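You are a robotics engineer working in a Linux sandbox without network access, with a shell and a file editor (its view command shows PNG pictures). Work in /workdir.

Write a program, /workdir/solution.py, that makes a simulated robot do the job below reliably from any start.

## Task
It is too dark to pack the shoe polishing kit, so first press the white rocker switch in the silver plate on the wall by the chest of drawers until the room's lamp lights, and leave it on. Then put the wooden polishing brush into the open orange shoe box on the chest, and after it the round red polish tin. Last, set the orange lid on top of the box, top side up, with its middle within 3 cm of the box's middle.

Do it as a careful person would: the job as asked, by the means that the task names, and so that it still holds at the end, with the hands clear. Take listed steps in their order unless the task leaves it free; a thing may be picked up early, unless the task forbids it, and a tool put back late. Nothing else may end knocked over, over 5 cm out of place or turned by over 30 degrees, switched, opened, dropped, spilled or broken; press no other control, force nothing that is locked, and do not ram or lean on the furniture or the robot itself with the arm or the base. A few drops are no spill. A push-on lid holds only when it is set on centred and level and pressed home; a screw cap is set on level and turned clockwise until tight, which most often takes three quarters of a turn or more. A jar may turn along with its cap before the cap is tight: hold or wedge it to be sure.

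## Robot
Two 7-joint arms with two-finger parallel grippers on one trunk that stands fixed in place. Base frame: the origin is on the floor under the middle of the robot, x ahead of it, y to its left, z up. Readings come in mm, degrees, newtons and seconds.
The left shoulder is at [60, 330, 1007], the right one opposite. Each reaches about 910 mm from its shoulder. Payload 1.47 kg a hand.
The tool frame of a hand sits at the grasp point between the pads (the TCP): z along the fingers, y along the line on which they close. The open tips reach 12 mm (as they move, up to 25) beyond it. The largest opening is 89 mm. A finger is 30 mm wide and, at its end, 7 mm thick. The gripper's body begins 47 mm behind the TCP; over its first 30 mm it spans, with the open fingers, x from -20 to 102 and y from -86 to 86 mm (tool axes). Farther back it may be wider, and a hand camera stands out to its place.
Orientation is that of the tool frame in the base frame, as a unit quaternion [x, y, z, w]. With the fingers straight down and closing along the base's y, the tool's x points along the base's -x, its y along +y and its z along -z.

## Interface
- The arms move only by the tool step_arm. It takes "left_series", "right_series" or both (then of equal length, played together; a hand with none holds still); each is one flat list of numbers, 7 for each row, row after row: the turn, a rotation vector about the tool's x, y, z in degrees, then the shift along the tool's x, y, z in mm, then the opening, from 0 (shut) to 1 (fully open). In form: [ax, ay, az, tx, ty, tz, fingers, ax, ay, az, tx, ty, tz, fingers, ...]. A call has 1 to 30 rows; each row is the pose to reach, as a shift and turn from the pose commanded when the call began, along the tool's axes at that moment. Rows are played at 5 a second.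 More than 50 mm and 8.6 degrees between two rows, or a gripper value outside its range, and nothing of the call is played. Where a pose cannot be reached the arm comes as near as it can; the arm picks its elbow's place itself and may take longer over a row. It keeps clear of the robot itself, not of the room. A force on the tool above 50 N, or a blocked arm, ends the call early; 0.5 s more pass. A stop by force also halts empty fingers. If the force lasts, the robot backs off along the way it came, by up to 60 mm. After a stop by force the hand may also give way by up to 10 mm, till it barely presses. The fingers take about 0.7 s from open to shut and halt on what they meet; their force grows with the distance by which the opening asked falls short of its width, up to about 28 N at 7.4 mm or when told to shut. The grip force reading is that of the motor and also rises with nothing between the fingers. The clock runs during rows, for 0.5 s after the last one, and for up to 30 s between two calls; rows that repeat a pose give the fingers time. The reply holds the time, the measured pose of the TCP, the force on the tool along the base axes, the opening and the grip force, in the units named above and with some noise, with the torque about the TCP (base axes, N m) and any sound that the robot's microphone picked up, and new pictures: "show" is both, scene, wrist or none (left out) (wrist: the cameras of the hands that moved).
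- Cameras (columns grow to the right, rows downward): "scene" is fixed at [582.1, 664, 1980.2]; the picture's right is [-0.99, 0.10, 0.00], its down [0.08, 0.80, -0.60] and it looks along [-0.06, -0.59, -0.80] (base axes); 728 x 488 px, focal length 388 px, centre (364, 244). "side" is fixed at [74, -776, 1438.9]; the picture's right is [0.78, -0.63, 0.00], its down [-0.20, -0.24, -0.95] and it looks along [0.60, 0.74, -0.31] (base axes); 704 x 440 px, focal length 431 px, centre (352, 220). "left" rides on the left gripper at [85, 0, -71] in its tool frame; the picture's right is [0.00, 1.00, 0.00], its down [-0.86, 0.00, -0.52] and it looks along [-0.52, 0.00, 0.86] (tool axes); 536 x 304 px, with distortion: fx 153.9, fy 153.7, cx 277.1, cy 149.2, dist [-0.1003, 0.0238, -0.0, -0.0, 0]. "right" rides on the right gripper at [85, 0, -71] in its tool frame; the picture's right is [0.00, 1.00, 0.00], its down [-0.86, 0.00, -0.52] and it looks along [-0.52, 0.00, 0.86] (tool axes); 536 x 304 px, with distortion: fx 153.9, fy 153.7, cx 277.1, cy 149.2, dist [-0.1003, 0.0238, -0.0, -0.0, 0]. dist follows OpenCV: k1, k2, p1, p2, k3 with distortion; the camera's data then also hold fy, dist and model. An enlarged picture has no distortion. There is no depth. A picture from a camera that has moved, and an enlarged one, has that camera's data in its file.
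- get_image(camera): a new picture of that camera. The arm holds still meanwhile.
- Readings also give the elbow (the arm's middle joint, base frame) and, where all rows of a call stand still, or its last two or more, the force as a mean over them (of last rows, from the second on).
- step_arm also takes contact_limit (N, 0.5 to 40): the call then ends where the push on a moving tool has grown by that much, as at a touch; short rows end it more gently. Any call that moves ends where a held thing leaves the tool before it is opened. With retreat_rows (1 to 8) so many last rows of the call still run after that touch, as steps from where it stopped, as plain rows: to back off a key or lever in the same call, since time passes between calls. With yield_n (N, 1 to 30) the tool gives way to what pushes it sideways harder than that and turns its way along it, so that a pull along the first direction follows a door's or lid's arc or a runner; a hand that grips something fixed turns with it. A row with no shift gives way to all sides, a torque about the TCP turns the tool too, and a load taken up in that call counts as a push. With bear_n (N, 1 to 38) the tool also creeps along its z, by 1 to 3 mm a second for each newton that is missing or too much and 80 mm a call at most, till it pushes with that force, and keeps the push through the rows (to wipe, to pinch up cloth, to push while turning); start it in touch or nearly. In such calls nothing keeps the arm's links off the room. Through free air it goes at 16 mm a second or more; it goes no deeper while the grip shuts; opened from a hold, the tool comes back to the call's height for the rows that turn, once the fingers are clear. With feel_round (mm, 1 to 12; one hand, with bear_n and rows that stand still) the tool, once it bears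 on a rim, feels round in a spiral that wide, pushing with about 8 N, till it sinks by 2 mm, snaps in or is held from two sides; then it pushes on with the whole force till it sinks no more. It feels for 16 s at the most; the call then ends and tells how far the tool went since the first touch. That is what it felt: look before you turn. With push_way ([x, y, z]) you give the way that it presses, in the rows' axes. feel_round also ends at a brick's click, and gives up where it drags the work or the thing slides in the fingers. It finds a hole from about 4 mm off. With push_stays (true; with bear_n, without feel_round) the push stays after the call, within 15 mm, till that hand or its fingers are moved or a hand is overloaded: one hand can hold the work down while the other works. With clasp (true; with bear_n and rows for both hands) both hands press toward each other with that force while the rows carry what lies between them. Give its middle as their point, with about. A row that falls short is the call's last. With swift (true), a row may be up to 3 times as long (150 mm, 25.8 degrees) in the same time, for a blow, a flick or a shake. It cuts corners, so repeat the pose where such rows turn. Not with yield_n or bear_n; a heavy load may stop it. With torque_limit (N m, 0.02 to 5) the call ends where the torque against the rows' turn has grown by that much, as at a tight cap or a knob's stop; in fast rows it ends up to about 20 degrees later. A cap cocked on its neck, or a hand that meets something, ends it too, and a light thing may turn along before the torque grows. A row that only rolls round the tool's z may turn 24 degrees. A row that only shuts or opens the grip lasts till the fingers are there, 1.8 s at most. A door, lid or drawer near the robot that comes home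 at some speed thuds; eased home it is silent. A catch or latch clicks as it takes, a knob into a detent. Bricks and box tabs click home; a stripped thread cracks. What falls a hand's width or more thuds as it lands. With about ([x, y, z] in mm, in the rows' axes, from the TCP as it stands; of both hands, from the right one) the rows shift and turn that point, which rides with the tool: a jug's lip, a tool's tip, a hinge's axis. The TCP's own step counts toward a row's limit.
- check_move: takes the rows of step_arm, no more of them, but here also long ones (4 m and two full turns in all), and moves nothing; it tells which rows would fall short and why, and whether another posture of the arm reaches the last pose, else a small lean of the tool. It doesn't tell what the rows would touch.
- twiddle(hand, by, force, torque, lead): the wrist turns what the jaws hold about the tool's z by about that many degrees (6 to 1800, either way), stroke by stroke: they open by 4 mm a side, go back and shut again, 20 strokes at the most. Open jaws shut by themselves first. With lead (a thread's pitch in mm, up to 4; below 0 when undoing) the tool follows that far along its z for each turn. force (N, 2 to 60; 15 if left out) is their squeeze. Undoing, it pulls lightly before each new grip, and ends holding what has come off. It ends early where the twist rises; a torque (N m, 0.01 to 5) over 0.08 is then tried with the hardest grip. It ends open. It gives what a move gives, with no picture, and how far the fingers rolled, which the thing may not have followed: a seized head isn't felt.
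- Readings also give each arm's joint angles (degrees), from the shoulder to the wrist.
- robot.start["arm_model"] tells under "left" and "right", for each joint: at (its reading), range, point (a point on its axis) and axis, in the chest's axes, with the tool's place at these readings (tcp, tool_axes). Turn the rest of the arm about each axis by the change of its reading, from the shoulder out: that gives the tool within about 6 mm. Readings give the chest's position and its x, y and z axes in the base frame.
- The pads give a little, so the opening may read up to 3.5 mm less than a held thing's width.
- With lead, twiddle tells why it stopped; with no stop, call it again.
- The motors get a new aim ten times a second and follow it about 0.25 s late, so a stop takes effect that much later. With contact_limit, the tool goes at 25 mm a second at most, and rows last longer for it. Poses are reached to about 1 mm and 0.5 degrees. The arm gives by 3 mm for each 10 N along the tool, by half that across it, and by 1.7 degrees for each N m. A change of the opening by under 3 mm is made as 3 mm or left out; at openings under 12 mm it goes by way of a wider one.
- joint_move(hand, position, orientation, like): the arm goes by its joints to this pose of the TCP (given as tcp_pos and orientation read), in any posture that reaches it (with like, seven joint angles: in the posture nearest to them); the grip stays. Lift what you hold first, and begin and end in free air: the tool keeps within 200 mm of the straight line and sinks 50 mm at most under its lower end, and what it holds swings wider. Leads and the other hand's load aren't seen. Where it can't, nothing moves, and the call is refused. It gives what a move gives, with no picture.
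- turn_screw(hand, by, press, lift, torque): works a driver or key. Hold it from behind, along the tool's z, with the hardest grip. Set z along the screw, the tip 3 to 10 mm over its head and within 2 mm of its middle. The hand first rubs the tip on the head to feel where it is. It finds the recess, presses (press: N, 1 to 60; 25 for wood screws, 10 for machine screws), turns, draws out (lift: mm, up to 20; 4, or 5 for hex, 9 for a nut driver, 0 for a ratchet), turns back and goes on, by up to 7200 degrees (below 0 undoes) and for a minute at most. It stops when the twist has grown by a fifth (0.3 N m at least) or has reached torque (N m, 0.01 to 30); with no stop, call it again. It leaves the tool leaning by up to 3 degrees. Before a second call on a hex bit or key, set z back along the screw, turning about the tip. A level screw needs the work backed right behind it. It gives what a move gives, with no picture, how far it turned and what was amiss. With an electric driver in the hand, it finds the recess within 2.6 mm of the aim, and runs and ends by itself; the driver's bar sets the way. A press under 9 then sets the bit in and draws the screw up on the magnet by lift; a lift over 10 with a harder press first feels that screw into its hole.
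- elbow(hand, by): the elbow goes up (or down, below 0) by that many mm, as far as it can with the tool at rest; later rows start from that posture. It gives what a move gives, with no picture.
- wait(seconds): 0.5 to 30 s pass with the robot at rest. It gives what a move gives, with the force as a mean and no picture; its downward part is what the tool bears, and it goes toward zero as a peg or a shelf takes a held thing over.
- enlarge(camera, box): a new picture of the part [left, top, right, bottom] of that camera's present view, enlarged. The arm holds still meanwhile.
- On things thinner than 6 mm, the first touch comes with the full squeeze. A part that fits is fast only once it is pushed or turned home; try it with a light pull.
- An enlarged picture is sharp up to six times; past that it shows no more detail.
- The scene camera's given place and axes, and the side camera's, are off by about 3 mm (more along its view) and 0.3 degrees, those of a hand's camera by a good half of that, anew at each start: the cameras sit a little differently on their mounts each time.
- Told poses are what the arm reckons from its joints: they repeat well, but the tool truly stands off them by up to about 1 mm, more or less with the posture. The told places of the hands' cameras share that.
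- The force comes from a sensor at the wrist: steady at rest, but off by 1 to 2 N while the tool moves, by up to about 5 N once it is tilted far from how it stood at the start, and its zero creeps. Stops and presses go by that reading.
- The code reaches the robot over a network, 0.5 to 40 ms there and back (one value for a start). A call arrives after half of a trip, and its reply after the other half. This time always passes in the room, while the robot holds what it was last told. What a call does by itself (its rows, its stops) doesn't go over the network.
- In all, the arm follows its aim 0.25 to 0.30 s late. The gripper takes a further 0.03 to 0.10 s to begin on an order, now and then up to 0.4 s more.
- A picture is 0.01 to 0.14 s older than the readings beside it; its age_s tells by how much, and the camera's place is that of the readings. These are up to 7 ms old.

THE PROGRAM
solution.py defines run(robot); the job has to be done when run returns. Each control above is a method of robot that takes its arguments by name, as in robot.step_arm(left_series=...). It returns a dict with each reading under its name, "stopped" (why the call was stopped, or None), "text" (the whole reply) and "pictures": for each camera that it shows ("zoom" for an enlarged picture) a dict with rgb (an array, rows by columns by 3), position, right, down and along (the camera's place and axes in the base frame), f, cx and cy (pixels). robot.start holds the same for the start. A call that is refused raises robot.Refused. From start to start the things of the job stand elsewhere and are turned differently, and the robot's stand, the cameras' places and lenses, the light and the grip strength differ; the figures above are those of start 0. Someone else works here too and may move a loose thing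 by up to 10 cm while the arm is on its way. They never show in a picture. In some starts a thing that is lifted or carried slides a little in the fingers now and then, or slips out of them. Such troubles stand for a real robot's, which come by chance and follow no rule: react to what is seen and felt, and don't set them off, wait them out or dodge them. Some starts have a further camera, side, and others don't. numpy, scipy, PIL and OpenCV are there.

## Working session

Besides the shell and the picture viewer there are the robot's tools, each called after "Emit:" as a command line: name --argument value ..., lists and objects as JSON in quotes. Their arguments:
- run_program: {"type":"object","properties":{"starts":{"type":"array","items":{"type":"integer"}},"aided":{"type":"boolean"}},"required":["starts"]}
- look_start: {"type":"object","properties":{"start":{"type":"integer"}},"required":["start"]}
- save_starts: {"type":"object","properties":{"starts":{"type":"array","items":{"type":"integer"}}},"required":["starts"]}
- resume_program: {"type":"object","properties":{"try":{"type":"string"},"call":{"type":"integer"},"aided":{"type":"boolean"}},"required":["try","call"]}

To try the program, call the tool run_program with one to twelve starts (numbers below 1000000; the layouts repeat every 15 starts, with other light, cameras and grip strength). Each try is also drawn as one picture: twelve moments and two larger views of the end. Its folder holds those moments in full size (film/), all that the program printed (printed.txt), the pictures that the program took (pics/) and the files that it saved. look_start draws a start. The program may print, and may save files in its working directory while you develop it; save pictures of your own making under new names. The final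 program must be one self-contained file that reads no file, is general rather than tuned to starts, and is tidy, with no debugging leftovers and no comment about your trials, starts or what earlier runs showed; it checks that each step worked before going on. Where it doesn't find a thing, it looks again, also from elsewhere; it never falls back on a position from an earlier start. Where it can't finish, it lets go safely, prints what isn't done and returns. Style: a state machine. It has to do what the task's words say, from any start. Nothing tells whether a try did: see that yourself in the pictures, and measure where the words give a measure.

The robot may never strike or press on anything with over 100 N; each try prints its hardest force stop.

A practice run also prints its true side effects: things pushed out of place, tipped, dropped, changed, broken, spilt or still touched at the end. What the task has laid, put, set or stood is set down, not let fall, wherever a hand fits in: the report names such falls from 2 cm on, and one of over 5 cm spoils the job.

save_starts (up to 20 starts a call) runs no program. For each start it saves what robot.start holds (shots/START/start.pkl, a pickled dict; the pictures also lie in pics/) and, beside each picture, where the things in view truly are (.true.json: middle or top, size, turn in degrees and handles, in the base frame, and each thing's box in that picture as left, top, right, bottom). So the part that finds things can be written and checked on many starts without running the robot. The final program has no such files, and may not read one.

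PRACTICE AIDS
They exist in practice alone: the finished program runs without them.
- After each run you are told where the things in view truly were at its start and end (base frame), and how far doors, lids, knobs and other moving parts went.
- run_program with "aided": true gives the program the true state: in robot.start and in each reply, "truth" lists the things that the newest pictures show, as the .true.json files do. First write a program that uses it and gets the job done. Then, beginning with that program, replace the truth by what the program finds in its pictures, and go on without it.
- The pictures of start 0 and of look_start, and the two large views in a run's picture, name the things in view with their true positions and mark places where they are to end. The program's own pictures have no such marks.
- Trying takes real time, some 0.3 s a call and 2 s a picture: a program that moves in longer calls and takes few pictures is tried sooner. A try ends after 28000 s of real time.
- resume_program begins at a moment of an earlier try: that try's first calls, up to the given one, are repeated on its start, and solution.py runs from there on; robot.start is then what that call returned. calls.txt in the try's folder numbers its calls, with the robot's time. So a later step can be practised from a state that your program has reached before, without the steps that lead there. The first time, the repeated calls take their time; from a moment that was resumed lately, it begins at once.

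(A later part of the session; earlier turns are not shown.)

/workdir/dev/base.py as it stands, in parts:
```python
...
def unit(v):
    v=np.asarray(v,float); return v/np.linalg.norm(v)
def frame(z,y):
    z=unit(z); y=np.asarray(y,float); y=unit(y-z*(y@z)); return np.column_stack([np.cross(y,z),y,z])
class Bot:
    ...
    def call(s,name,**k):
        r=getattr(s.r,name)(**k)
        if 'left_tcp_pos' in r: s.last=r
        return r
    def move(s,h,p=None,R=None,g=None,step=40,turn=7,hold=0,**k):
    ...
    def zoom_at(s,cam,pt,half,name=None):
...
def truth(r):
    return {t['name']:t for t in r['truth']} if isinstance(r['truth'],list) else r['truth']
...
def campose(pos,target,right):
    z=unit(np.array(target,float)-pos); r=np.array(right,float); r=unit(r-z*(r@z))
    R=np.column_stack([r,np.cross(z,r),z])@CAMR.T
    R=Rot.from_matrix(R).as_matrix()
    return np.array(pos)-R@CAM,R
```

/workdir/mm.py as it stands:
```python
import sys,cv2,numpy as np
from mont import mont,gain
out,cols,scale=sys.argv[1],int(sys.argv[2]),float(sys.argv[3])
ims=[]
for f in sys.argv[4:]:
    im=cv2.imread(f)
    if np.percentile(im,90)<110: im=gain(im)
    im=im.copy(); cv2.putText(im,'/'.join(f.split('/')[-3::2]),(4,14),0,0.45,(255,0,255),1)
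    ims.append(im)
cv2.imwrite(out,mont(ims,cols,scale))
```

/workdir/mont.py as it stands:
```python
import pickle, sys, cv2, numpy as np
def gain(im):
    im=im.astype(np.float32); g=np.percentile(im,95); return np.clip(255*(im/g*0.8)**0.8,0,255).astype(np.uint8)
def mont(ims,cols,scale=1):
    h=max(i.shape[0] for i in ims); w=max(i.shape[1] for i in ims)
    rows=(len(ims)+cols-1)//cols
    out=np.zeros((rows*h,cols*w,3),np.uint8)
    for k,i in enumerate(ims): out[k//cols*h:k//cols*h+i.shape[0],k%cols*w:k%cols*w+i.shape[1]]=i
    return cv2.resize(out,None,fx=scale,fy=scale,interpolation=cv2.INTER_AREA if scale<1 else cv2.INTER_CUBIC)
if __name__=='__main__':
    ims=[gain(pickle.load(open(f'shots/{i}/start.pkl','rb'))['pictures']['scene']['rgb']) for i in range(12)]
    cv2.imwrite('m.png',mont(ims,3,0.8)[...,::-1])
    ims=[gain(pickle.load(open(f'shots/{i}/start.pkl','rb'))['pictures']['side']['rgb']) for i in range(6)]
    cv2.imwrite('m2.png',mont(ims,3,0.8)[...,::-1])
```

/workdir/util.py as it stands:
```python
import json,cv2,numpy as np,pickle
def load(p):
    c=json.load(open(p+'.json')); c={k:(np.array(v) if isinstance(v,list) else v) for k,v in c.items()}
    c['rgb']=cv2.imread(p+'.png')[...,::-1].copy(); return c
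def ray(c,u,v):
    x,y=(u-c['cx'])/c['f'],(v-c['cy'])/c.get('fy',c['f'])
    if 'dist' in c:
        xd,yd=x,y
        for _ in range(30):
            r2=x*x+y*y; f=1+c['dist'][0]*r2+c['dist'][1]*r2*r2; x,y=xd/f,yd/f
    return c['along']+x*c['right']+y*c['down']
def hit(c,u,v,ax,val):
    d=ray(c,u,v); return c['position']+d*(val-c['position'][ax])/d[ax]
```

```bash
cd /workdir; cat > dev/kin.py <<'E'
class Kin:
    def __init__(s,start,h):
        m=start['arm_model'][h]; o=np.array(start['chest position'],float); A=np.array(start['chest axes'],float).T
        s.at=np.array(m['at']); s.lo,s.hi=np.array(m['range'],float).T
        s.pt=np.array(m['point'])@A.T+o; s.ax=np.array([unit(a) for a in m['axis']])@A.T
        s.tcp=A@m['tcp']+o; s.R=Rot.from_matrix(A@np.array(m['tool_axes']).T).as_matrix()
    def fk(s,q):
        Rs=Rot.from_rotvec(s.ax*np.radians(q-s.at)[:,None]).as_matrix()
        R=np.eye(3); t=np.zeros(3); P=np.empty((7,3)); A=np.empty((7,3))
        for i in range(7):
            P[i]=R@s.pt[i]+t; A[i]=R@s.ax[i]
            t=t+R@(s.pt[i]-Rs[i]@s.pt[i]); R=R@Rs[i]
        return R@s.tcp+t,R@s.R,P,A
    def ik(s,p,R,q,it=40,margin=3):
        q=np.array(q,float)
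        for _ in range(it):
            p1,R1,P,A=s.fk(q)
            e=np.r_[(p-p1)/300,Rot.from_matrix(R@R1.T).as_rotvec()]
            n=np.linalg.norm(e)
            if n<1e-3: break
            J=np.vstack([np.cross(A,p1-P).T/300,A.T])
            dq=J.T@np.linalg.solve(J@J.T+2e-3*np.eye(6),e*min(1,.4/n))
            q=np.clip(q+np.degrees(dq),s.lo+margin,s.hi-margin)
        return q,n*300
    def follow(s,q,poses):
        out=[]
        for p,R in poses:
            p0,R0,_,_=s.fk(q); rv=Rot.from_matrix(R0.T@R).as_rotvec()
            n=int(max(np.linalg.norm(p-p0)/40,np.degrees(np.linalg.norm(rv))/8))+1; worst=0
            for i in range(1,n+1):
                q,e=s.ik(p0+(p-p0)*i/n,R0@Rot.from_rotvec(rv*i/n).as_matrix(),q); worst=max(worst,e)
            out.append((q.copy(),worst))
        return out
E
cat > dev/t1.py <<'E'
exec(open('dev/base.py').read()); exec(open('dev/kin.py').read())
np.set_printoptions(suppress=True,precision=1,linewidth=150)
s=pickle.load(open('shots/13/start.pkl','rb'))
k=Kin(s,'right'); q=np.array(s['right_joint angles'])
print(k.fk(np.array([22.7, -37.3, 5.0, 154.1, 49.9, -36.3, 139.8]))[:2])
for tilt in [0,20,35,45]:
  for x in [686,786]:
    z=[np.cos(np.radians(tilt)),0,-np.sin(np.radians(tilt))]
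    R=frame(z,[0,1,0])
    print(tilt,x,*k.follow(q,[(np.array([x-200,-280,1243.]),R),(np.array([x-20,-280,1223.]),R)]))
k=Kin(s,'left'); q=np.array(s['left_joint angles'])
for yaw in [0,15,30]:
  for pitch in [0,10]:
    a=np.radians(yaw); z=[np.sin(a),-np.cos(a),-np.tan(np.radians(pitch))]
    for sg in [1,-1]:
        R=frame(z,[0,0,sg])
        Rv=frame([0,0,-1],[0,1,0])
        print(yaw,pitch,sg,R[:,0].round(1),*k.follow(q,[(np.array([500,500,1100.]),Rv),(np.array([500,600,1000.]),R),(np.array([500,530,878.]),R),(np.array([420,170,1000.]),R)])[2:])
E
python3 dev/t1.py
```

```text
(array([ 485.8, -280. , 1243.7]), array([[-0.,  0.,  1.],
       [ 0.,  1., -0.],
       [-1.,  0., -0.]]))
0 686 (array([ 18.6, -37.9,   7. , 155.1,  46. , -34.5, 144.2]), np.float64(0.1775995955923942)) (array([ 25.2,  -0.8, -14.4, 129.1,  17.1, -39.6, 166.5]), np.float64(0.05752916308541064))
0 786 (array([ 40. , -18. , -19.1, 140.1,  34.4, -40.7, 146.3]), np.float64(0.22712888487820804)) (array([ 14.5,  16.9,  -8. , 106.8,  12.3, -33.9, 172. ]), np.float64(2.3923027325524706))
20 686 (array([-28.5, -54.4,  30.6, 143.4,  55.2,  20.1, 147.1]), np.float64(0.16097376017705306)) (array([-52.1, -15.1,  58.5, 119.4,  44.1,  -0.9, 149.8]), np.float64(0.2596423172046156))
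20 786 (array([-29.5, -29.8,  35.2, 130.9,  44.7,   5.5, 151.8]), np.float64(0.1240656654192125)) (array([-134.4,  -13.8,  137. ,  100.1,   21. ,    0. ,  168.9]), np.float64(0.22191206610002698))
35 686 (array([-34.2, -50.8,  27.9, 132.5,  38.6,  41.5, 158.8]), np.float64(0.07747912174395585)) (array([-58.9, -16.2,  58.5, 110.2,  22.6,  24.1, 169.7]), np.float64(0.2769591272611201))
35 786 (array([-36. , -29.1,  34.7, 120.6,  27. ,  29.9, 166.8]), np.float64(0.0671933971867092)) (array([-125. ,  -21.1,  119.4,   86.4,   28.8,   28.8,  167.3]), np.float64(0.29421059916571274))
45 686 (array([-35.3, -44.8,  27. , 123.5,  30. ,  53.8, 164.2]), np.float64(0.07610712149895577)) (array([-74.2, -15.5,  70.7,  99.5,  20.3,  41.2, 172. ]), np.float64(0.27752984458746544))
45 786 (array([-38.8, -24.4,  35.8, 110.6,  19.6,  44.9, 172. ]), np.float64(0.27963041787096443)) (array([-132. ,  -27.4,  119. ,   72.6,   32. ,   48.7,  168.4]), np.float64(0.5686546896162354))
0 0 1 [ 1.  0. -0.] (array([  91.9,  -95.7, -100.8,   72.9,   -5.4,  104.1,  -12.3]), np.float64(0.09770874095269155)) (array([ 80.4, -90.5, -91.2, 149.2,  -1. ,  40.4,  -0.4]), np.float64(0.07506427746575355))
0 0 -1 [-1.  0. -0.] (array([  92.5, -113. ,  -76.3,   71.7,  -27.8,  109.7, -172. ]), np.float64(30.14114715747717)) (array([  79.8, -112.2,  -94. ,  147.6,  -31.9,   46.5, -156.9]), np.float64(0.25467270352315446))
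0 10 1 [1. 0. 0.] (array([ 168.4, -111.2,   75.2,   77.6, -167.6,  174.5,  -10.9]), np.float64(0.11958886335943175)) (array([172. , -95.9,  84.8, 168.4, -18.8, 175. , 162.8]), np.float64(521.7918286647832))
0 10 -1 [-1.  0. -0.] (array([  91.9, -113. ,  -73.2,   75.5,  -36. ,  109.5, -172. ]), np.float64(16.373446535908975)) (array([  82.6, -111.2,  -87.6,  146.4,  -40.7,   51.3, -145.9]), np.float64(0.2842055140657784))
15 0 1 [ 1.   0.3 -0. ] (array([  75.9, -102.4,  -96.7,   93.3,  -12.3,   84.5,   -5.9]), np.float64(0.017402463415230766)) (array([ 72.5, -96.6, -96. , 161.8, -19.1,  21.1,  12.2]), np.float64(0.05496714544145102))
15 0 -1 [-1.  -0.3 -0. ] (array([  75.5, -113. ,  -86.7,   92.5,  -25.8,   88.5, -172. ]), np.float64(26.371554625833653)) (array([  71.5, -107.7, -101. ,  159.7,  -42.9,   27. , -150.8]), np.float64(0.25431203016160064))
15 10 1 [ 1.   0.3 -0. ] (array([  79.2,  -78.5, -108.9,   97. ,    2.8,   79.5,  -18.6]), np.float64(0.020091508945061027)) (array([ 71.3, -72.8, -77.6, 161.3,  21.1,  22.1,  -8.2]), np.float64(0.029128363020269325))
15 10 -1 [-1.  -0.3  0. ] (array([  75.5, -113. ,  -84.2,   95.2,  -33. ,   88.3, -172. ]), np.float64(1.575564472896634)) (array([  73.9, -105.2,  -93.5,  158.1,  -52.3,   32.6, -136.2]), np.float64(0.2838194265210539))
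30 0 1 [ 0.9  0.5 -0. ] (array([  61.8, -113. ,  -95.6,  110.1,  -24.7,   67.6,    3.1]), np.float64(0.2979111914699164)) (array([  73. ,  -90.1, -105. ,  170.4,  -47.4,   -4.5,   32.7]), np.float64(0.2649552194370009))
30 0 -1 [-0.9 -0.5 -0. ] (array([  61.5, -113. ,  -94.6,  110. ,  -27.1,   68.4, -172. ]), np.float64(20.991164936828554)) (array([  73.3,  -90.5, -106.3,  169.5,  -53.9,   -4.1, -142.2]), np.float64(0.2963864514519511))
30 10 1 [0.9 0.5 0. ] (array([  65.6,  -84.6, -103.6,  114. ,   -3.7,   59.7,  -11.1]), np.float64(0.011372513562327219)) (array([ 70.4, -78.1, -78.8, 173.1,   4.5,  -3.5,   8.7]), np.float64(0.08768503345461362))
30 10 -1 [-0.9 -0.5  0. ] (array([  62.3, -107.5,  -94. ,  112.5,  -30. ,   66.1, -172. ]), np.float64(0.29258748559758696)) (array([  72.1,  -79.4,  -94.9,  169.2,  -52.3,   -1.7, -130.2]), np.float64(0.26552172322118683))
```

```bash
cd /workdir; cat >> dev/base.py <<'E'
def jm(b,h,p,R,like=None):
    k={} if like is None else {'like':[float(x) for x in like]}
    r=b.call('joint_move',hand=h,position=[float(x) for x in p],orientation=[float(x) for x in Rot.from_matrix(R).as_quat()],**k)
    print('JM',h,np.round(p),r[h+'_joint angles'],r['time_s'],r['stopped'] or '')
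    return r
def light(b,robot):
    T=truth(robot.start)
    sw=np.array(T['light switch rocker']['centre'])
    t=np.radians(25); R=frame([np.cos(t),0,-np.sin(t)],[0,-1,0])
    jm(b,'right',[430,-330,1300],R,[0,-50,0,100,0,80,0])
    b.call('get_image',camera='right')
    b.move('right',sw+[-150,0,0],R,g=0)
    b.call('get_image',camera='right')
    b.move('right',sw+[-50,0,-20],R)
    b.move('right',sw+[-15,0,-20],R,step=3,contact_limit=8)
    b.move('right',[430,-330,1300],R,g=1)
    return T
E
cat > dev/e2.py <<'E'
def run(robot):
    b=Bot(robot)
    T=light(b,robot)
    p,R=campose([400,250,1250],[400,-150,1200],[1,0,0])
    b.move('left',p,R)
    b.move('right',[400,-150,1150],frame([0,0,-1],[0,-1,0]))
    b.zoom_at('left',[400,-150,1230],130)
    b.move('right',[400,-150,1150],frame([0,0,-1],[1,0,0]))
    b.zoom_at('left',[400,-150,1230],130)
    b.move('right',[400,-150,1150],frame([0,0,-1],[1,0,0]),g=.65,hold=4)
    b.zoom_at('left',[400,-150,1230],130)
    b.move('right',[400,-150,1150],frame([0,0,-1],[1,0,0]),g=0,hold=4)
    b.zoom_at('left',[400,-150,1230],130)
    b.move('right',[300,-400,1300],frame([0,0,-1],[0,-1,0]),g=1)
    for pos in [[350,600,1300],[350,800,1200],[500,650,1300]]:
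        p,R=campose(pos,[pos[0]+80,650,850],[0,-1,0])
        jm(b,'left',p,R,[-40,-20,0,80,0,80,0])
        b.zoom_at('left',[560,600,850],250)
    rows=[0,0,0,0,0,100,1, 0,0,170,0,0,100,1, 0,0,170,0,0,1000,1]
    r=robot.check_move(left_series=rows); print({k:v for k,v in r.items() if k!='truth'})
    rows=[0,0,0,0,0,100,1]
    r=robot.check_move(left_series=rows); print({k:v for k,v in r.items() if k!='truth'})
E
cat dev/base.py dev/e2.py > solution.py
```

```text
(no output)
```

Emit:
run_program --starts '[13]' --aided true

```text
start 13: the program ran to its end; ended at 34 s after 32 calls; force stops 0; side effects: none; picture: runs/004_start13/film.png
truly, at the start (base frame, mm): light switch rocker middle [686.0, -280.0, 1243.0], turned to -7.0 degrees (shut -7.0, open 7.0); black polishing brush middle [301.0, 9.0, 878.0], turned 74.0 degrees; shoe box middle [544.0, 80.0, 918.0], turned -180.0 degrees; sealed shoe polish tin middle [597.0, -161.0, 871.0], turned 81.0 degrees; box lid middle [545.0, 370.0, 878.0], turned 90.0 degrees
truly, at the end (base frame, mm): light switch rocker middle [686.0, -280.0, 1243.0], turned to 7.0 degrees (shut -7.0, open 7.0); black polishing brush middle [301.0, 9.0, 878.0], turned 74.0 degrees; shoe box middle [544.0, 80.0, 918.0], turned -180.0 degrees; sealed shoe polish tin middle [597.0, -161.0, 871.0], turned 81.0 degrees; box lid middle [545.0, 370.0, 878.0], turned 90.0 degrees
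truly, parts that move: light switch rocker turns from -7 (shut) to 7 (open) degrees: -7 at the start, -7 to 7 on the way, 7 at the end
JM right [ 430 -330 1300] [41.0, -36.1, -11.2, 106.2, 138.5, -52.8, -144.0] 6.6 
right -> [ 536. -280. 1243.] err [ 0.5 -0.4 -0.3] 0.2 F [-2.1, -0.8, 4.5] w 0.0 q [39.8, -19.3, -13.6, 105.9, 134.1, -38.3, -133.1] t 8.0 
right -> [ 636. -280. 1223.] err [-0.2  0.5  0.5] 0.3 F [-1.8, -0.5, 4.2] w 0.0 q [46.2, -0.6, -33.7, 88.5, 156.7, -29.4, -154.6] t 9.3 
right -> [ 671. -280. 1223.] err [-13.9   0.    0.2] 0.3 F [-2.8, -1.1, 4.3] w 0.0 q [40.7, 4.9, -34.0, 82.2, 170.5, -29.5, -166.5] t 11.8 stopped in row 10 (right hand): the force on the tool changed by as much as was asked; the commanded pose now lies on the row's line, as far along as the tool got
right -> [ 430. -330. 1300.] err [-0.5  1.  -0.1] 0.5 F [-2.1, -0.5, 4.2] w 88.8 q [41.0, -35.9, -11.2, 106.0, 138.8, -53.0, -143.7] t 13.7 
left -> [ 400.   141.6 1272.8] err [ 0.4 -0.4 -0.1] 0.7 F [-1.2, 0.2, 0.1] w 88.8 q [170.0, -98.3, -1.2, 102.1, -77.2, 125.7, -175.2] t 17.3 
right -> [ 400. -150. 1150.] err [  2.3 -12.8   9.6] 4.5 F [-0.1, -0.2, 0.3] w 88.8 q [20.3, 12.2, 9.6, 69.2, 175.5, -94.9, -151.0] t 19.9 
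right -> [ 400. -150. 1150.] err [ 1.5 -9.1  6.3] 62.6 F [0.1, -0.2, 0.3] w 88.8 q [7.9, 13.2, 25.8, 69.7, 173.2, -94.6, -175.4] t 21.5 
right -> [ 400. -150. 1150.] err [ 1.2 -9.1  5.7] 60.5 F [-0.1, 0.0, 0.0] w 57.6 q [4.5, 13.4, 30.4, 70.0, 172.2, -94.6, -176.5] t 22.8 
right -> [ 400. -150. 1150.] err [ 1.  -9.1  5.7] 59.6 F [0.0, -0.2, 0.1] w 0.0 q [0.9, 13.9, 35.5, 70.2, 170.8, -94.6, -176.3] t 24.1 
right -> [ 300. -400. 1300.] err [  99.4  236.7 -141.9] 30.4 F [0.4, -0.1, 0.7] w 86.0 q [-1.3, 13.3, 37.4, 70.7, 170.8, -94.8, -176.2] t 24.9 
JM left [ 333.  611. 1191.] [-15.9, -45.3, -29.3, 128.3, 3.3, 57.9, -46.2] 29.3 
JM left [ 336.  760. 1098.] [-78.9, 9.1, 0.9, 95.1, 47.1, 90.9, -80.1] 31.4 
JM left [ 483.  650. 1191.] [8.0, -17.8, -46.5, 107.7, 15.7, 53.3, -46.9] 33.9 
{'stopped': None, 'text': 'left hand would fall short: row 3 (row 3: joint 7 at its end (1 is at the shoulder); short by 487.0 mm and 0.0 degrees; no clear posture reaches the last pose from here)', 'left hand would fall short': 'row 3 (row 3: joint 7 at its end (1 is at the shoulder); short by 487.0 mm and 0.0 degrees; no clear posture reaches the last pose from here)', 'pictures': {}}
{'stopped': None, 'text': 'every row is in reach', 'every row is in reach': '', 'pictures': {}}
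```

```bash
cd /workdir; cat > dev/base.py <<'E'
import pickle, time
import numpy as np, cv2
from scipy.spatial.transform import Rotation as Rot
np.set_printoptions(suppress=True,precision=1,linewidth=150)
def unit(v):
    v=np.asarray(v,float); return v/np.linalg.norm(v)
def frame(z,y):
    z=unit(z); y=np.asarray(y,float); y=unit(y-z*(y@z)); return np.column_stack([np.cross(y,z),y,z])
DOWN=np.diag([1.,-1,-1])
def rz(a): return Rot.from_euler('z',a,degrees=True).as_matrix()
def att(spin,lx=0,ly=0):
    """fingers down, camera toward azimuth spin, then the fingers swung by (lx,ly) degrees toward x and y"""
    return Rot.from_rotvec([ly,-lx,0],degrees=True).as_matrix()@rz(spin)@DOWN
def unatt(R):
    z=R[:,2]; h=np.hypot(z[0],z[1]); l=z[:2]/max(h,1e-9)*np.degrees(np.arctan2(h,-z[2]))
    x=Rot.from_rotvec([-l[1],l[0],0],degrees=True).apply(R[:,0])
    return np.array([np.degrees(np.arctan2(x[1],x[0])),*l])
SH={'left':np.array([60,330.]),'right':np.array([60,-330.])}
def wrap(a): return (a+180)%360-180
def unwrapped(h,p,R):
    a=unatt(R); w=(p-247*R[:,2])[:2]-SH[h]; az=np.degrees(np.arctan2(w[1],w[0]))
    a[0]=az+wrap(a[0]-az); return a
class Bot:
    def __init__(s,robot):
        s.r=robot; s.last=robot.start; s.grip={h:min(1,robot.start.get(h+'_grip_width',89)/88.8) for h in SH}; s.n=0
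    def pose(s,h):
        return np.array(s.last[h+'_tcp_pos'],float), Rot.from_quat(s.last[h+'_orientation']).as_matrix()
    def call(s,name,**k):
        r=getattr(s.r,name)(**k)
        if 'left_tcp_pos' in r: s.last=r
        return r
    def path(s,h,p,R,step,turn):
        p0,R0=s.pose(h)
        a0,a1=unwrapped(h,p0,R0),unwrapped(h,p,R)
        if abs(wrap(a1[0]-a0[0]))<30: a1[0]=a0[0]+wrap(a1[0]-a0[0])
        n=max(1,int(np.ceil(max(np.linalg.norm(p-p0)/step,(abs(a1[0]-a0[0])+np.linalg.norm(a1[1:]-a0[1:]))/turn))))
        return [(p0+(p-p0)*i/n,att(*(a0+(a1-a0)*i/n))) for i in range(1,n+1)]
    def rows(s,h,poses):
        p0,R0=s.pose(h); rows=[]
        for p,R in poses: rows+=list(Rot.from_matrix(R0.T@R).as_rotvec(degrees=True))+list(R0.T@(p-p0))+[s.grip[h]]
        return [float(x) for x in rows]
    def move(s,h,p=None,R=None,g=None,step=40,turn=7.5,hold=0,**k):
        p0,R0=s.pose(h)
        p=p0 if p is None else np.array(p,float); R=R0 if R is None else R
        if g is not None: s.grip[h]=g
        P=s.path(h,p,R,step,turn); P+=[P[-1]]*hold
        for i in range(0,len(P),30):
            r=s.call('step_arm',**{h+'_series':s.rows(h,P[i:i+30])},**k)
            if r['stopped']: break
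        p1,R1=s.pose(h)
        print(h,'->',p.round(1),'err',(p1-p).round(1),np.degrees(Rot.from_matrix(R1.T@R).magnitude()).round(1),'F',r[h+'_force'],'w',r[h+'_grip_width'],'q',np.round(r[h+'_joint angles']).astype(int),'t',r['time_s'],(r['stopped'] or '')[:90],r.get('heard',''))
        return r
    def save(s,name,r):
        pickle.dump(r,open(name+'.pkl','wb'))
    def zoom_at(s,cam,pt,half,name=None):
        c=s.call('get_image',camera=cam)['pictures'][cam]
        d=np.array(pt)-c['position']; z=d@c['along']
        x,y=d@c['right']/z,d@c['down']/z
        if 'dist' in c:
            r2=x*x+y*y; f=1+c['dist'][0]*r2+c['dist'][1]*r2*r2; x*=f;y*=f
        u,v=c['cx']+c['f']*x,c['cy']+c['f']*y; hh=half*c['f']/z
        H,W=c['rgb'].shape[:2]
        try: r=s.call('enlarge',camera=cam,box=[int(max(0,u-hh)),int(max(0,v-hh)),int(min(W,u+hh)),int(min(H,v+hh))])
        except s.r.Refused as e: print(e); return
        if name: s.save(name,r)
        return r
def truth(r):
    return {t['name']:t for t in r['truth']}
CAM=np.array([85,0,-71.]); CAMR=np.array([[0,1,0],[-.856,0,-.517],[-.517,0,.856]]).T
def campose(pos,target,right):
    z=unit(np.array(target,float)-pos); r=np.array(right,float); r=unit(r-z*(r@z))
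    R=np.column_stack([r,np.cross(z,r),z])@CAMR.T
    R=Rot.from_matrix(R).as_matrix()
    return np.array(pos)-R@CAM,R
def light(b,robot):
    T=truth(robot.start)
    sw=np.array(T['light switch rocker']['centre'])
    R=att(0,65)
    b.move('right',[400,-330,1300],att(0))
    b.move('right',[450,-330,1330],R)
    b.call('get_image',camera='right')
    b.move('right',sw+[-150,0,0],R,g=0)
    b.call('get_image',camera='right')
    b.move('right',sw+[-50,0,-20],R)
    b.move('right',sw+[-15,0,-20],R,step=3,contact_limit=8)
    b.move('right',[450,-330,1300],R,g=1)
    return T
E
cat > dev/e2.py <<'E'
def run(robot):
    b=Bot(robot)
    T=light(b,robot)
    b.move('right',[400,-150,1150],att(0))
    b.move('left',[400,300,1300],att(-90))
    p,R=campose([400,200,1250],[400,-150,1150],[-1,0,0])
    b.move('left',p,R)
    b.zoom_at('left',[400,-150,1230],130)
    b.move('right',[400,-150,1150],att(-90))
    b.zoom_at('left',[400,-150,1230],130)
    b.move('right',g=.65,hold=4)
    b.zoom_at('left',[400,-150,1230],130)
    b.move('right',g=0,hold=4)
    b.zoom_at('left',[400,-150,1230],130)
    b.move('right',[300,-400,1300],att(0),g=1)
E
cat dev/base.py dev/e2.py > solution.py; python3 mm.py m.png 3 1.1 $(ls runs/004_start13/pics/*.png | tail -6)
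```

```text
(no output)
```

Emit:
run_program --starts '[13]' --aided true

```text
start 13: the program ran to its end; ended at 34 s after 23 calls; force stops 0; side effects: none; picture: runs/005_start13/film.png
truly, at the start (base frame, mm): light switch rocker middle [686.0, -280.0, 1243.0], turned to -7.0 degrees (shut -7.0, open 7.0); black polishing brush middle [301.0, 9.0, 878.0], turned 74.0 degrees; shoe box middle [544.0, 80.0, 918.0], turned -180.0 degrees; sealed shoe polish tin middle [597.0, -161.0, 871.0], turned 81.0 degrees; box lid middle [545.0, 370.0, 878.0], turned 90.0 degrees
truly, at the end (base frame, mm): light switch rocker middle [686.0, -280.0, 1243.0], turned to 7.0 degrees (shut -7.0, open 7.0); black polishing brush middle [301.0, 9.0, 878.0], turned 74.0 degrees; shoe box middle [544.0, 80.0, 918.0], turned -180.0 degrees; sealed shoe polish tin middle [597.0, -161.0, 871.0], turned 81.0 degrees; box lid middle [545.0, 370.0, 878.0], turned 90.0 degrees
truly, parts that move: light switch rocker turns from -7 (shut) to 7 (open) degrees: -7 at the start, -7 to 7 on the way, 7 at the end
right -> [ 400. -330. 1300.] err [ 0.3  0.5 -0.5] 0.4 F [0.0, -0.1, 0.0] w 88.8 q [ -8  -8   7  67   1 121  -1] t 5.4  
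right -> [ 450. -330. 1330.] err [-0.5 -1.4  0.4] 0.3 F [-2.2, -0.9, 4.2] w 88.8 q [ -8 -50   4 131  10  35  -7] t 7.7  
right -> [ 536. -280. 1243.] err [0.2 0.5 0.6] 0.2 F [-1.8, -0.3, 4.4] w 0.0 q [-11 -37  16 137  10  14   0] t 9.1  
right -> [ 636. -280. 1223.] err [0.4 0.6 0. ] 0.1 F [-2.0, -0.4, 4.7] w 0.0 q [-21 -17  24 125   3   6   4] t 10.3  
right -> [ 671. -280. 1223.] err [-13.7  -0.7  -0.2] 0.1 F [-2.2, -0.5, 4.5] w 0.0 q [-24 -12  28 121   0   5   7] t 12.8 stopped in row 10 (right hand): the force on the tool changed by as much as was asked; the click
right -> [ 450. -330. 1300.] err [ 0.5 -0.3 -1.1] 0.4 F [-1.6, -0.7, 4.4] w 88.4 q [ -7 -53   4 137  11  30  -9] t 14.5  
right -> [ 400. -150. 1150.] err [-0.9  0.7  1.3] 0.3 F [0.1, -0.1, -0.2] w 88.4 q [ -9 -19  29 103   9  94  19] t 17.0  
left -> [ 400.  300. 1300.] err [0.2 0.3 0.6] 0.4 F [-0.5, 0.0, 0.4] w 88.8 q [ 13  -8  -7  67  -1 121 -84] t 20.0  
left -> [ 400.   109.2 1186.6] err [ 0.2  0.7 -1.5] 0.6 F [-0.6, 0.3, 0.0] w 88.8 q [  23  -21  -25  144   94   94 -125] t 23.5  
right -> [ 400. -150. 1150.] err [ 0.3 -0.2  0. ] 0.4 F [0.0, -0.1, -0.2] w 88.4 q [-27 -23  41 102  15  95 104] t 26.8  
right -> [ 400.3 -150.2 1150. ] err [ 0.   0.1 -0.1] 0.0 F [0.0, 0.0, -0.2] w 57.6 q [-27 -23  41 102  15  95 104] t 28.8  
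right -> [ 400.3 -150.1 1149.9] err [0. 0. 0.] 0.0 F [-0.1, -0.1, -0.2] w 0.0 q [-27 -23  41 102  15  95 104] t 30.7  
right -> [ 300. -400. 1300.] err [ 1.3 -1.  -1. ] 0.4 F [0.0, -0.1, -0.6] w 88.4 q [ -7 -24  -5  82  -2 123 -13] t 33.9
```

View /workdir/m.png

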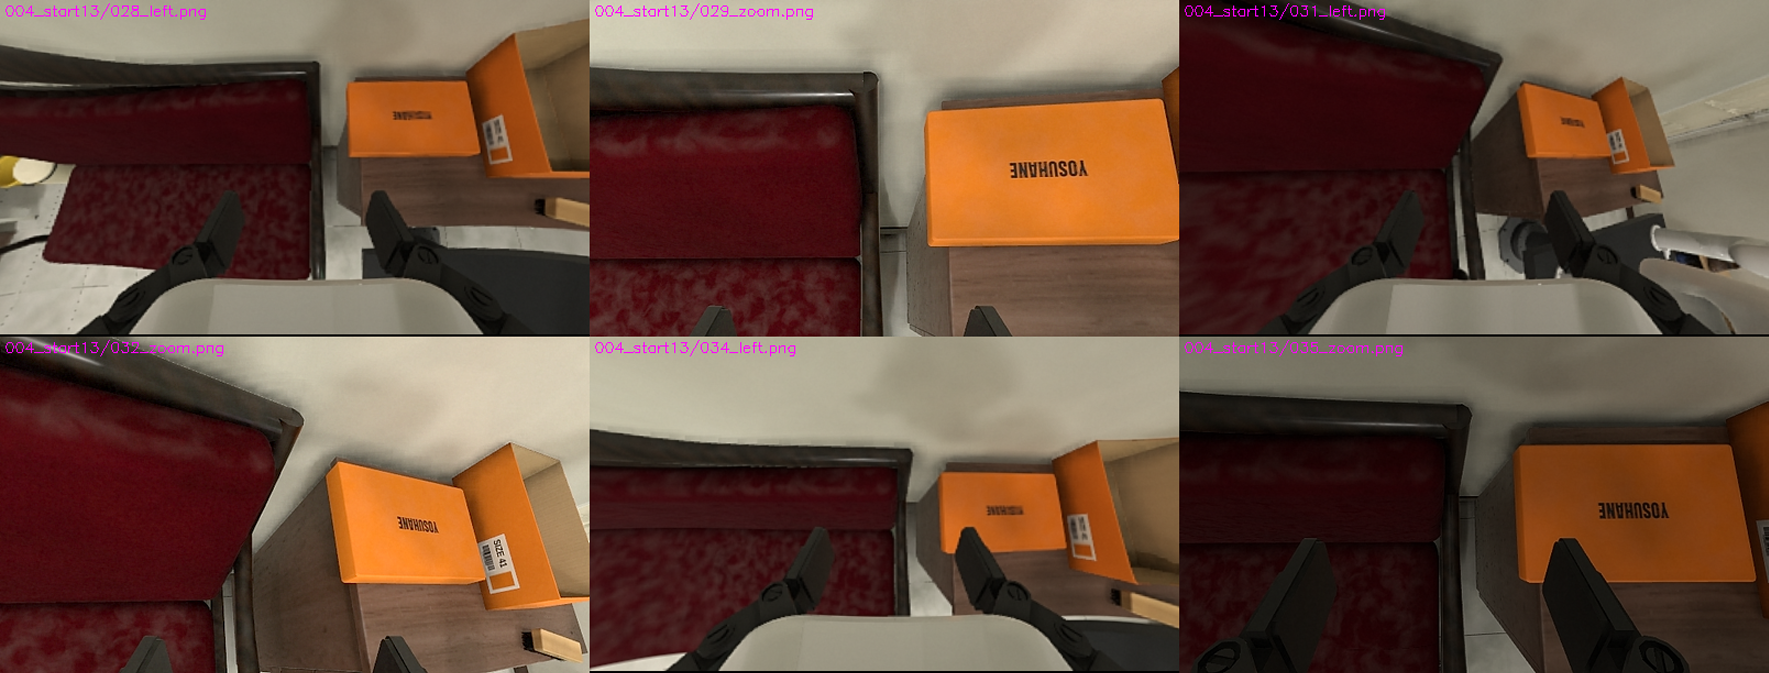

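```bash
cd /workdir; cat >> util.py <<'E'
def tri(obs):
    A=np.zeros((3,3)); b=np.zeros(3)
    for c,u,v in obs:
        d=ray(c,u,v); d/=np.linalg.norm(d); M=np.eye(3)-np.outer(d,d); A+=M; b+=M@c['position']
    return np.linalg.solve(A,b).round()
def proj(c,P):
    d=np.atleast_2d(P)-c['position']; z=d@c['along']; x,y=d@c['right']/z,d@c['down']/z
    if 'dist' in c:
        r2=x*x+y*y; f=1+c['dist'][0]*r2+c['dist'][1]*r2*r2; x*=f;y*=f
    return np.stack([c['cx']+c['f']*x,c['cy']+c.get('fy',c['f'])*y],-1)
E
python3 - <<'E'
from util import *
d='runs/004_start13/pics/'
a,b,c=load(d+'029_zoom'),load(d+'032_zoom'),load(d+'035_zoom')
A=lambda u,v:(a,(u-589.6)/1.1,v/1.1); B=lambda u,v:(b,u/1.1,(v-336.6)/1.1); C=lambda u,v:(c,(u-1179.2)/1.1,(v-336.6)/1.1)
print('post top',tri([A(872,77),B(298,415),C(1464,409)]))
print('cushion top',tri([A(850,108),B(268,432),C(1443,433)]))
print('cushion bottom',tri([A(860,259),B(226,600),C(1437,541)]))
print('lid',tri([A(928,112),B(336,462),C(1519,446)]),tri([A(928,240),B(355,577),C(1521,579)]))
# rectified gripper views
ims=[]
import glob
for f in sorted(glob.glob('runs/005_start13/pics/*zoom.png')):
    c=load(f[:-4]); X,Z=np.meshgrid(np.arange(-130,130,.5),np.arange(-230,40,.5))
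    P=np.stack([400+X,-150+0*X,1150-Z],-1).reshape(-1,3); uv=proj(c,P).reshape(*X.shape,2).astype(np.float32)
    im=cv2.remap(c['rgb'],uv[...,0],uv[...,1],cv2.INTER_CUBIC); im=(255*(im/255.)**.6).astype(np.uint8)
    for x in range(-120,121,20): cv2.line(im,((x+130)*2,0),((x+130)*2,539),(0,200,255) if x else (255,0,0),1); cv2.putText(im,str(x),((x+130)*2-10,535),0,.33,(255,255,0))
    for z in range(-220,40,20): cv2.line(im,(0,(z+230)*2),(519,(z+230)*2),(0,200,255) if z else (255,0,0),1); cv2.putText(im,str(z),(0,(z+230)*2),0,.35,(255,255,0))
    ims.append(im)
from mont import mont
cv2.imwrite('m.png',mont(ims,2,1.4)[...,::-1])
E
```

```text
post top [688. 613. 916.]
cushion top [666. 648. 887.]
cushion bottom [491. 653. 530.]
lid [645. 530. 889.] [447. 536. 893.]
```

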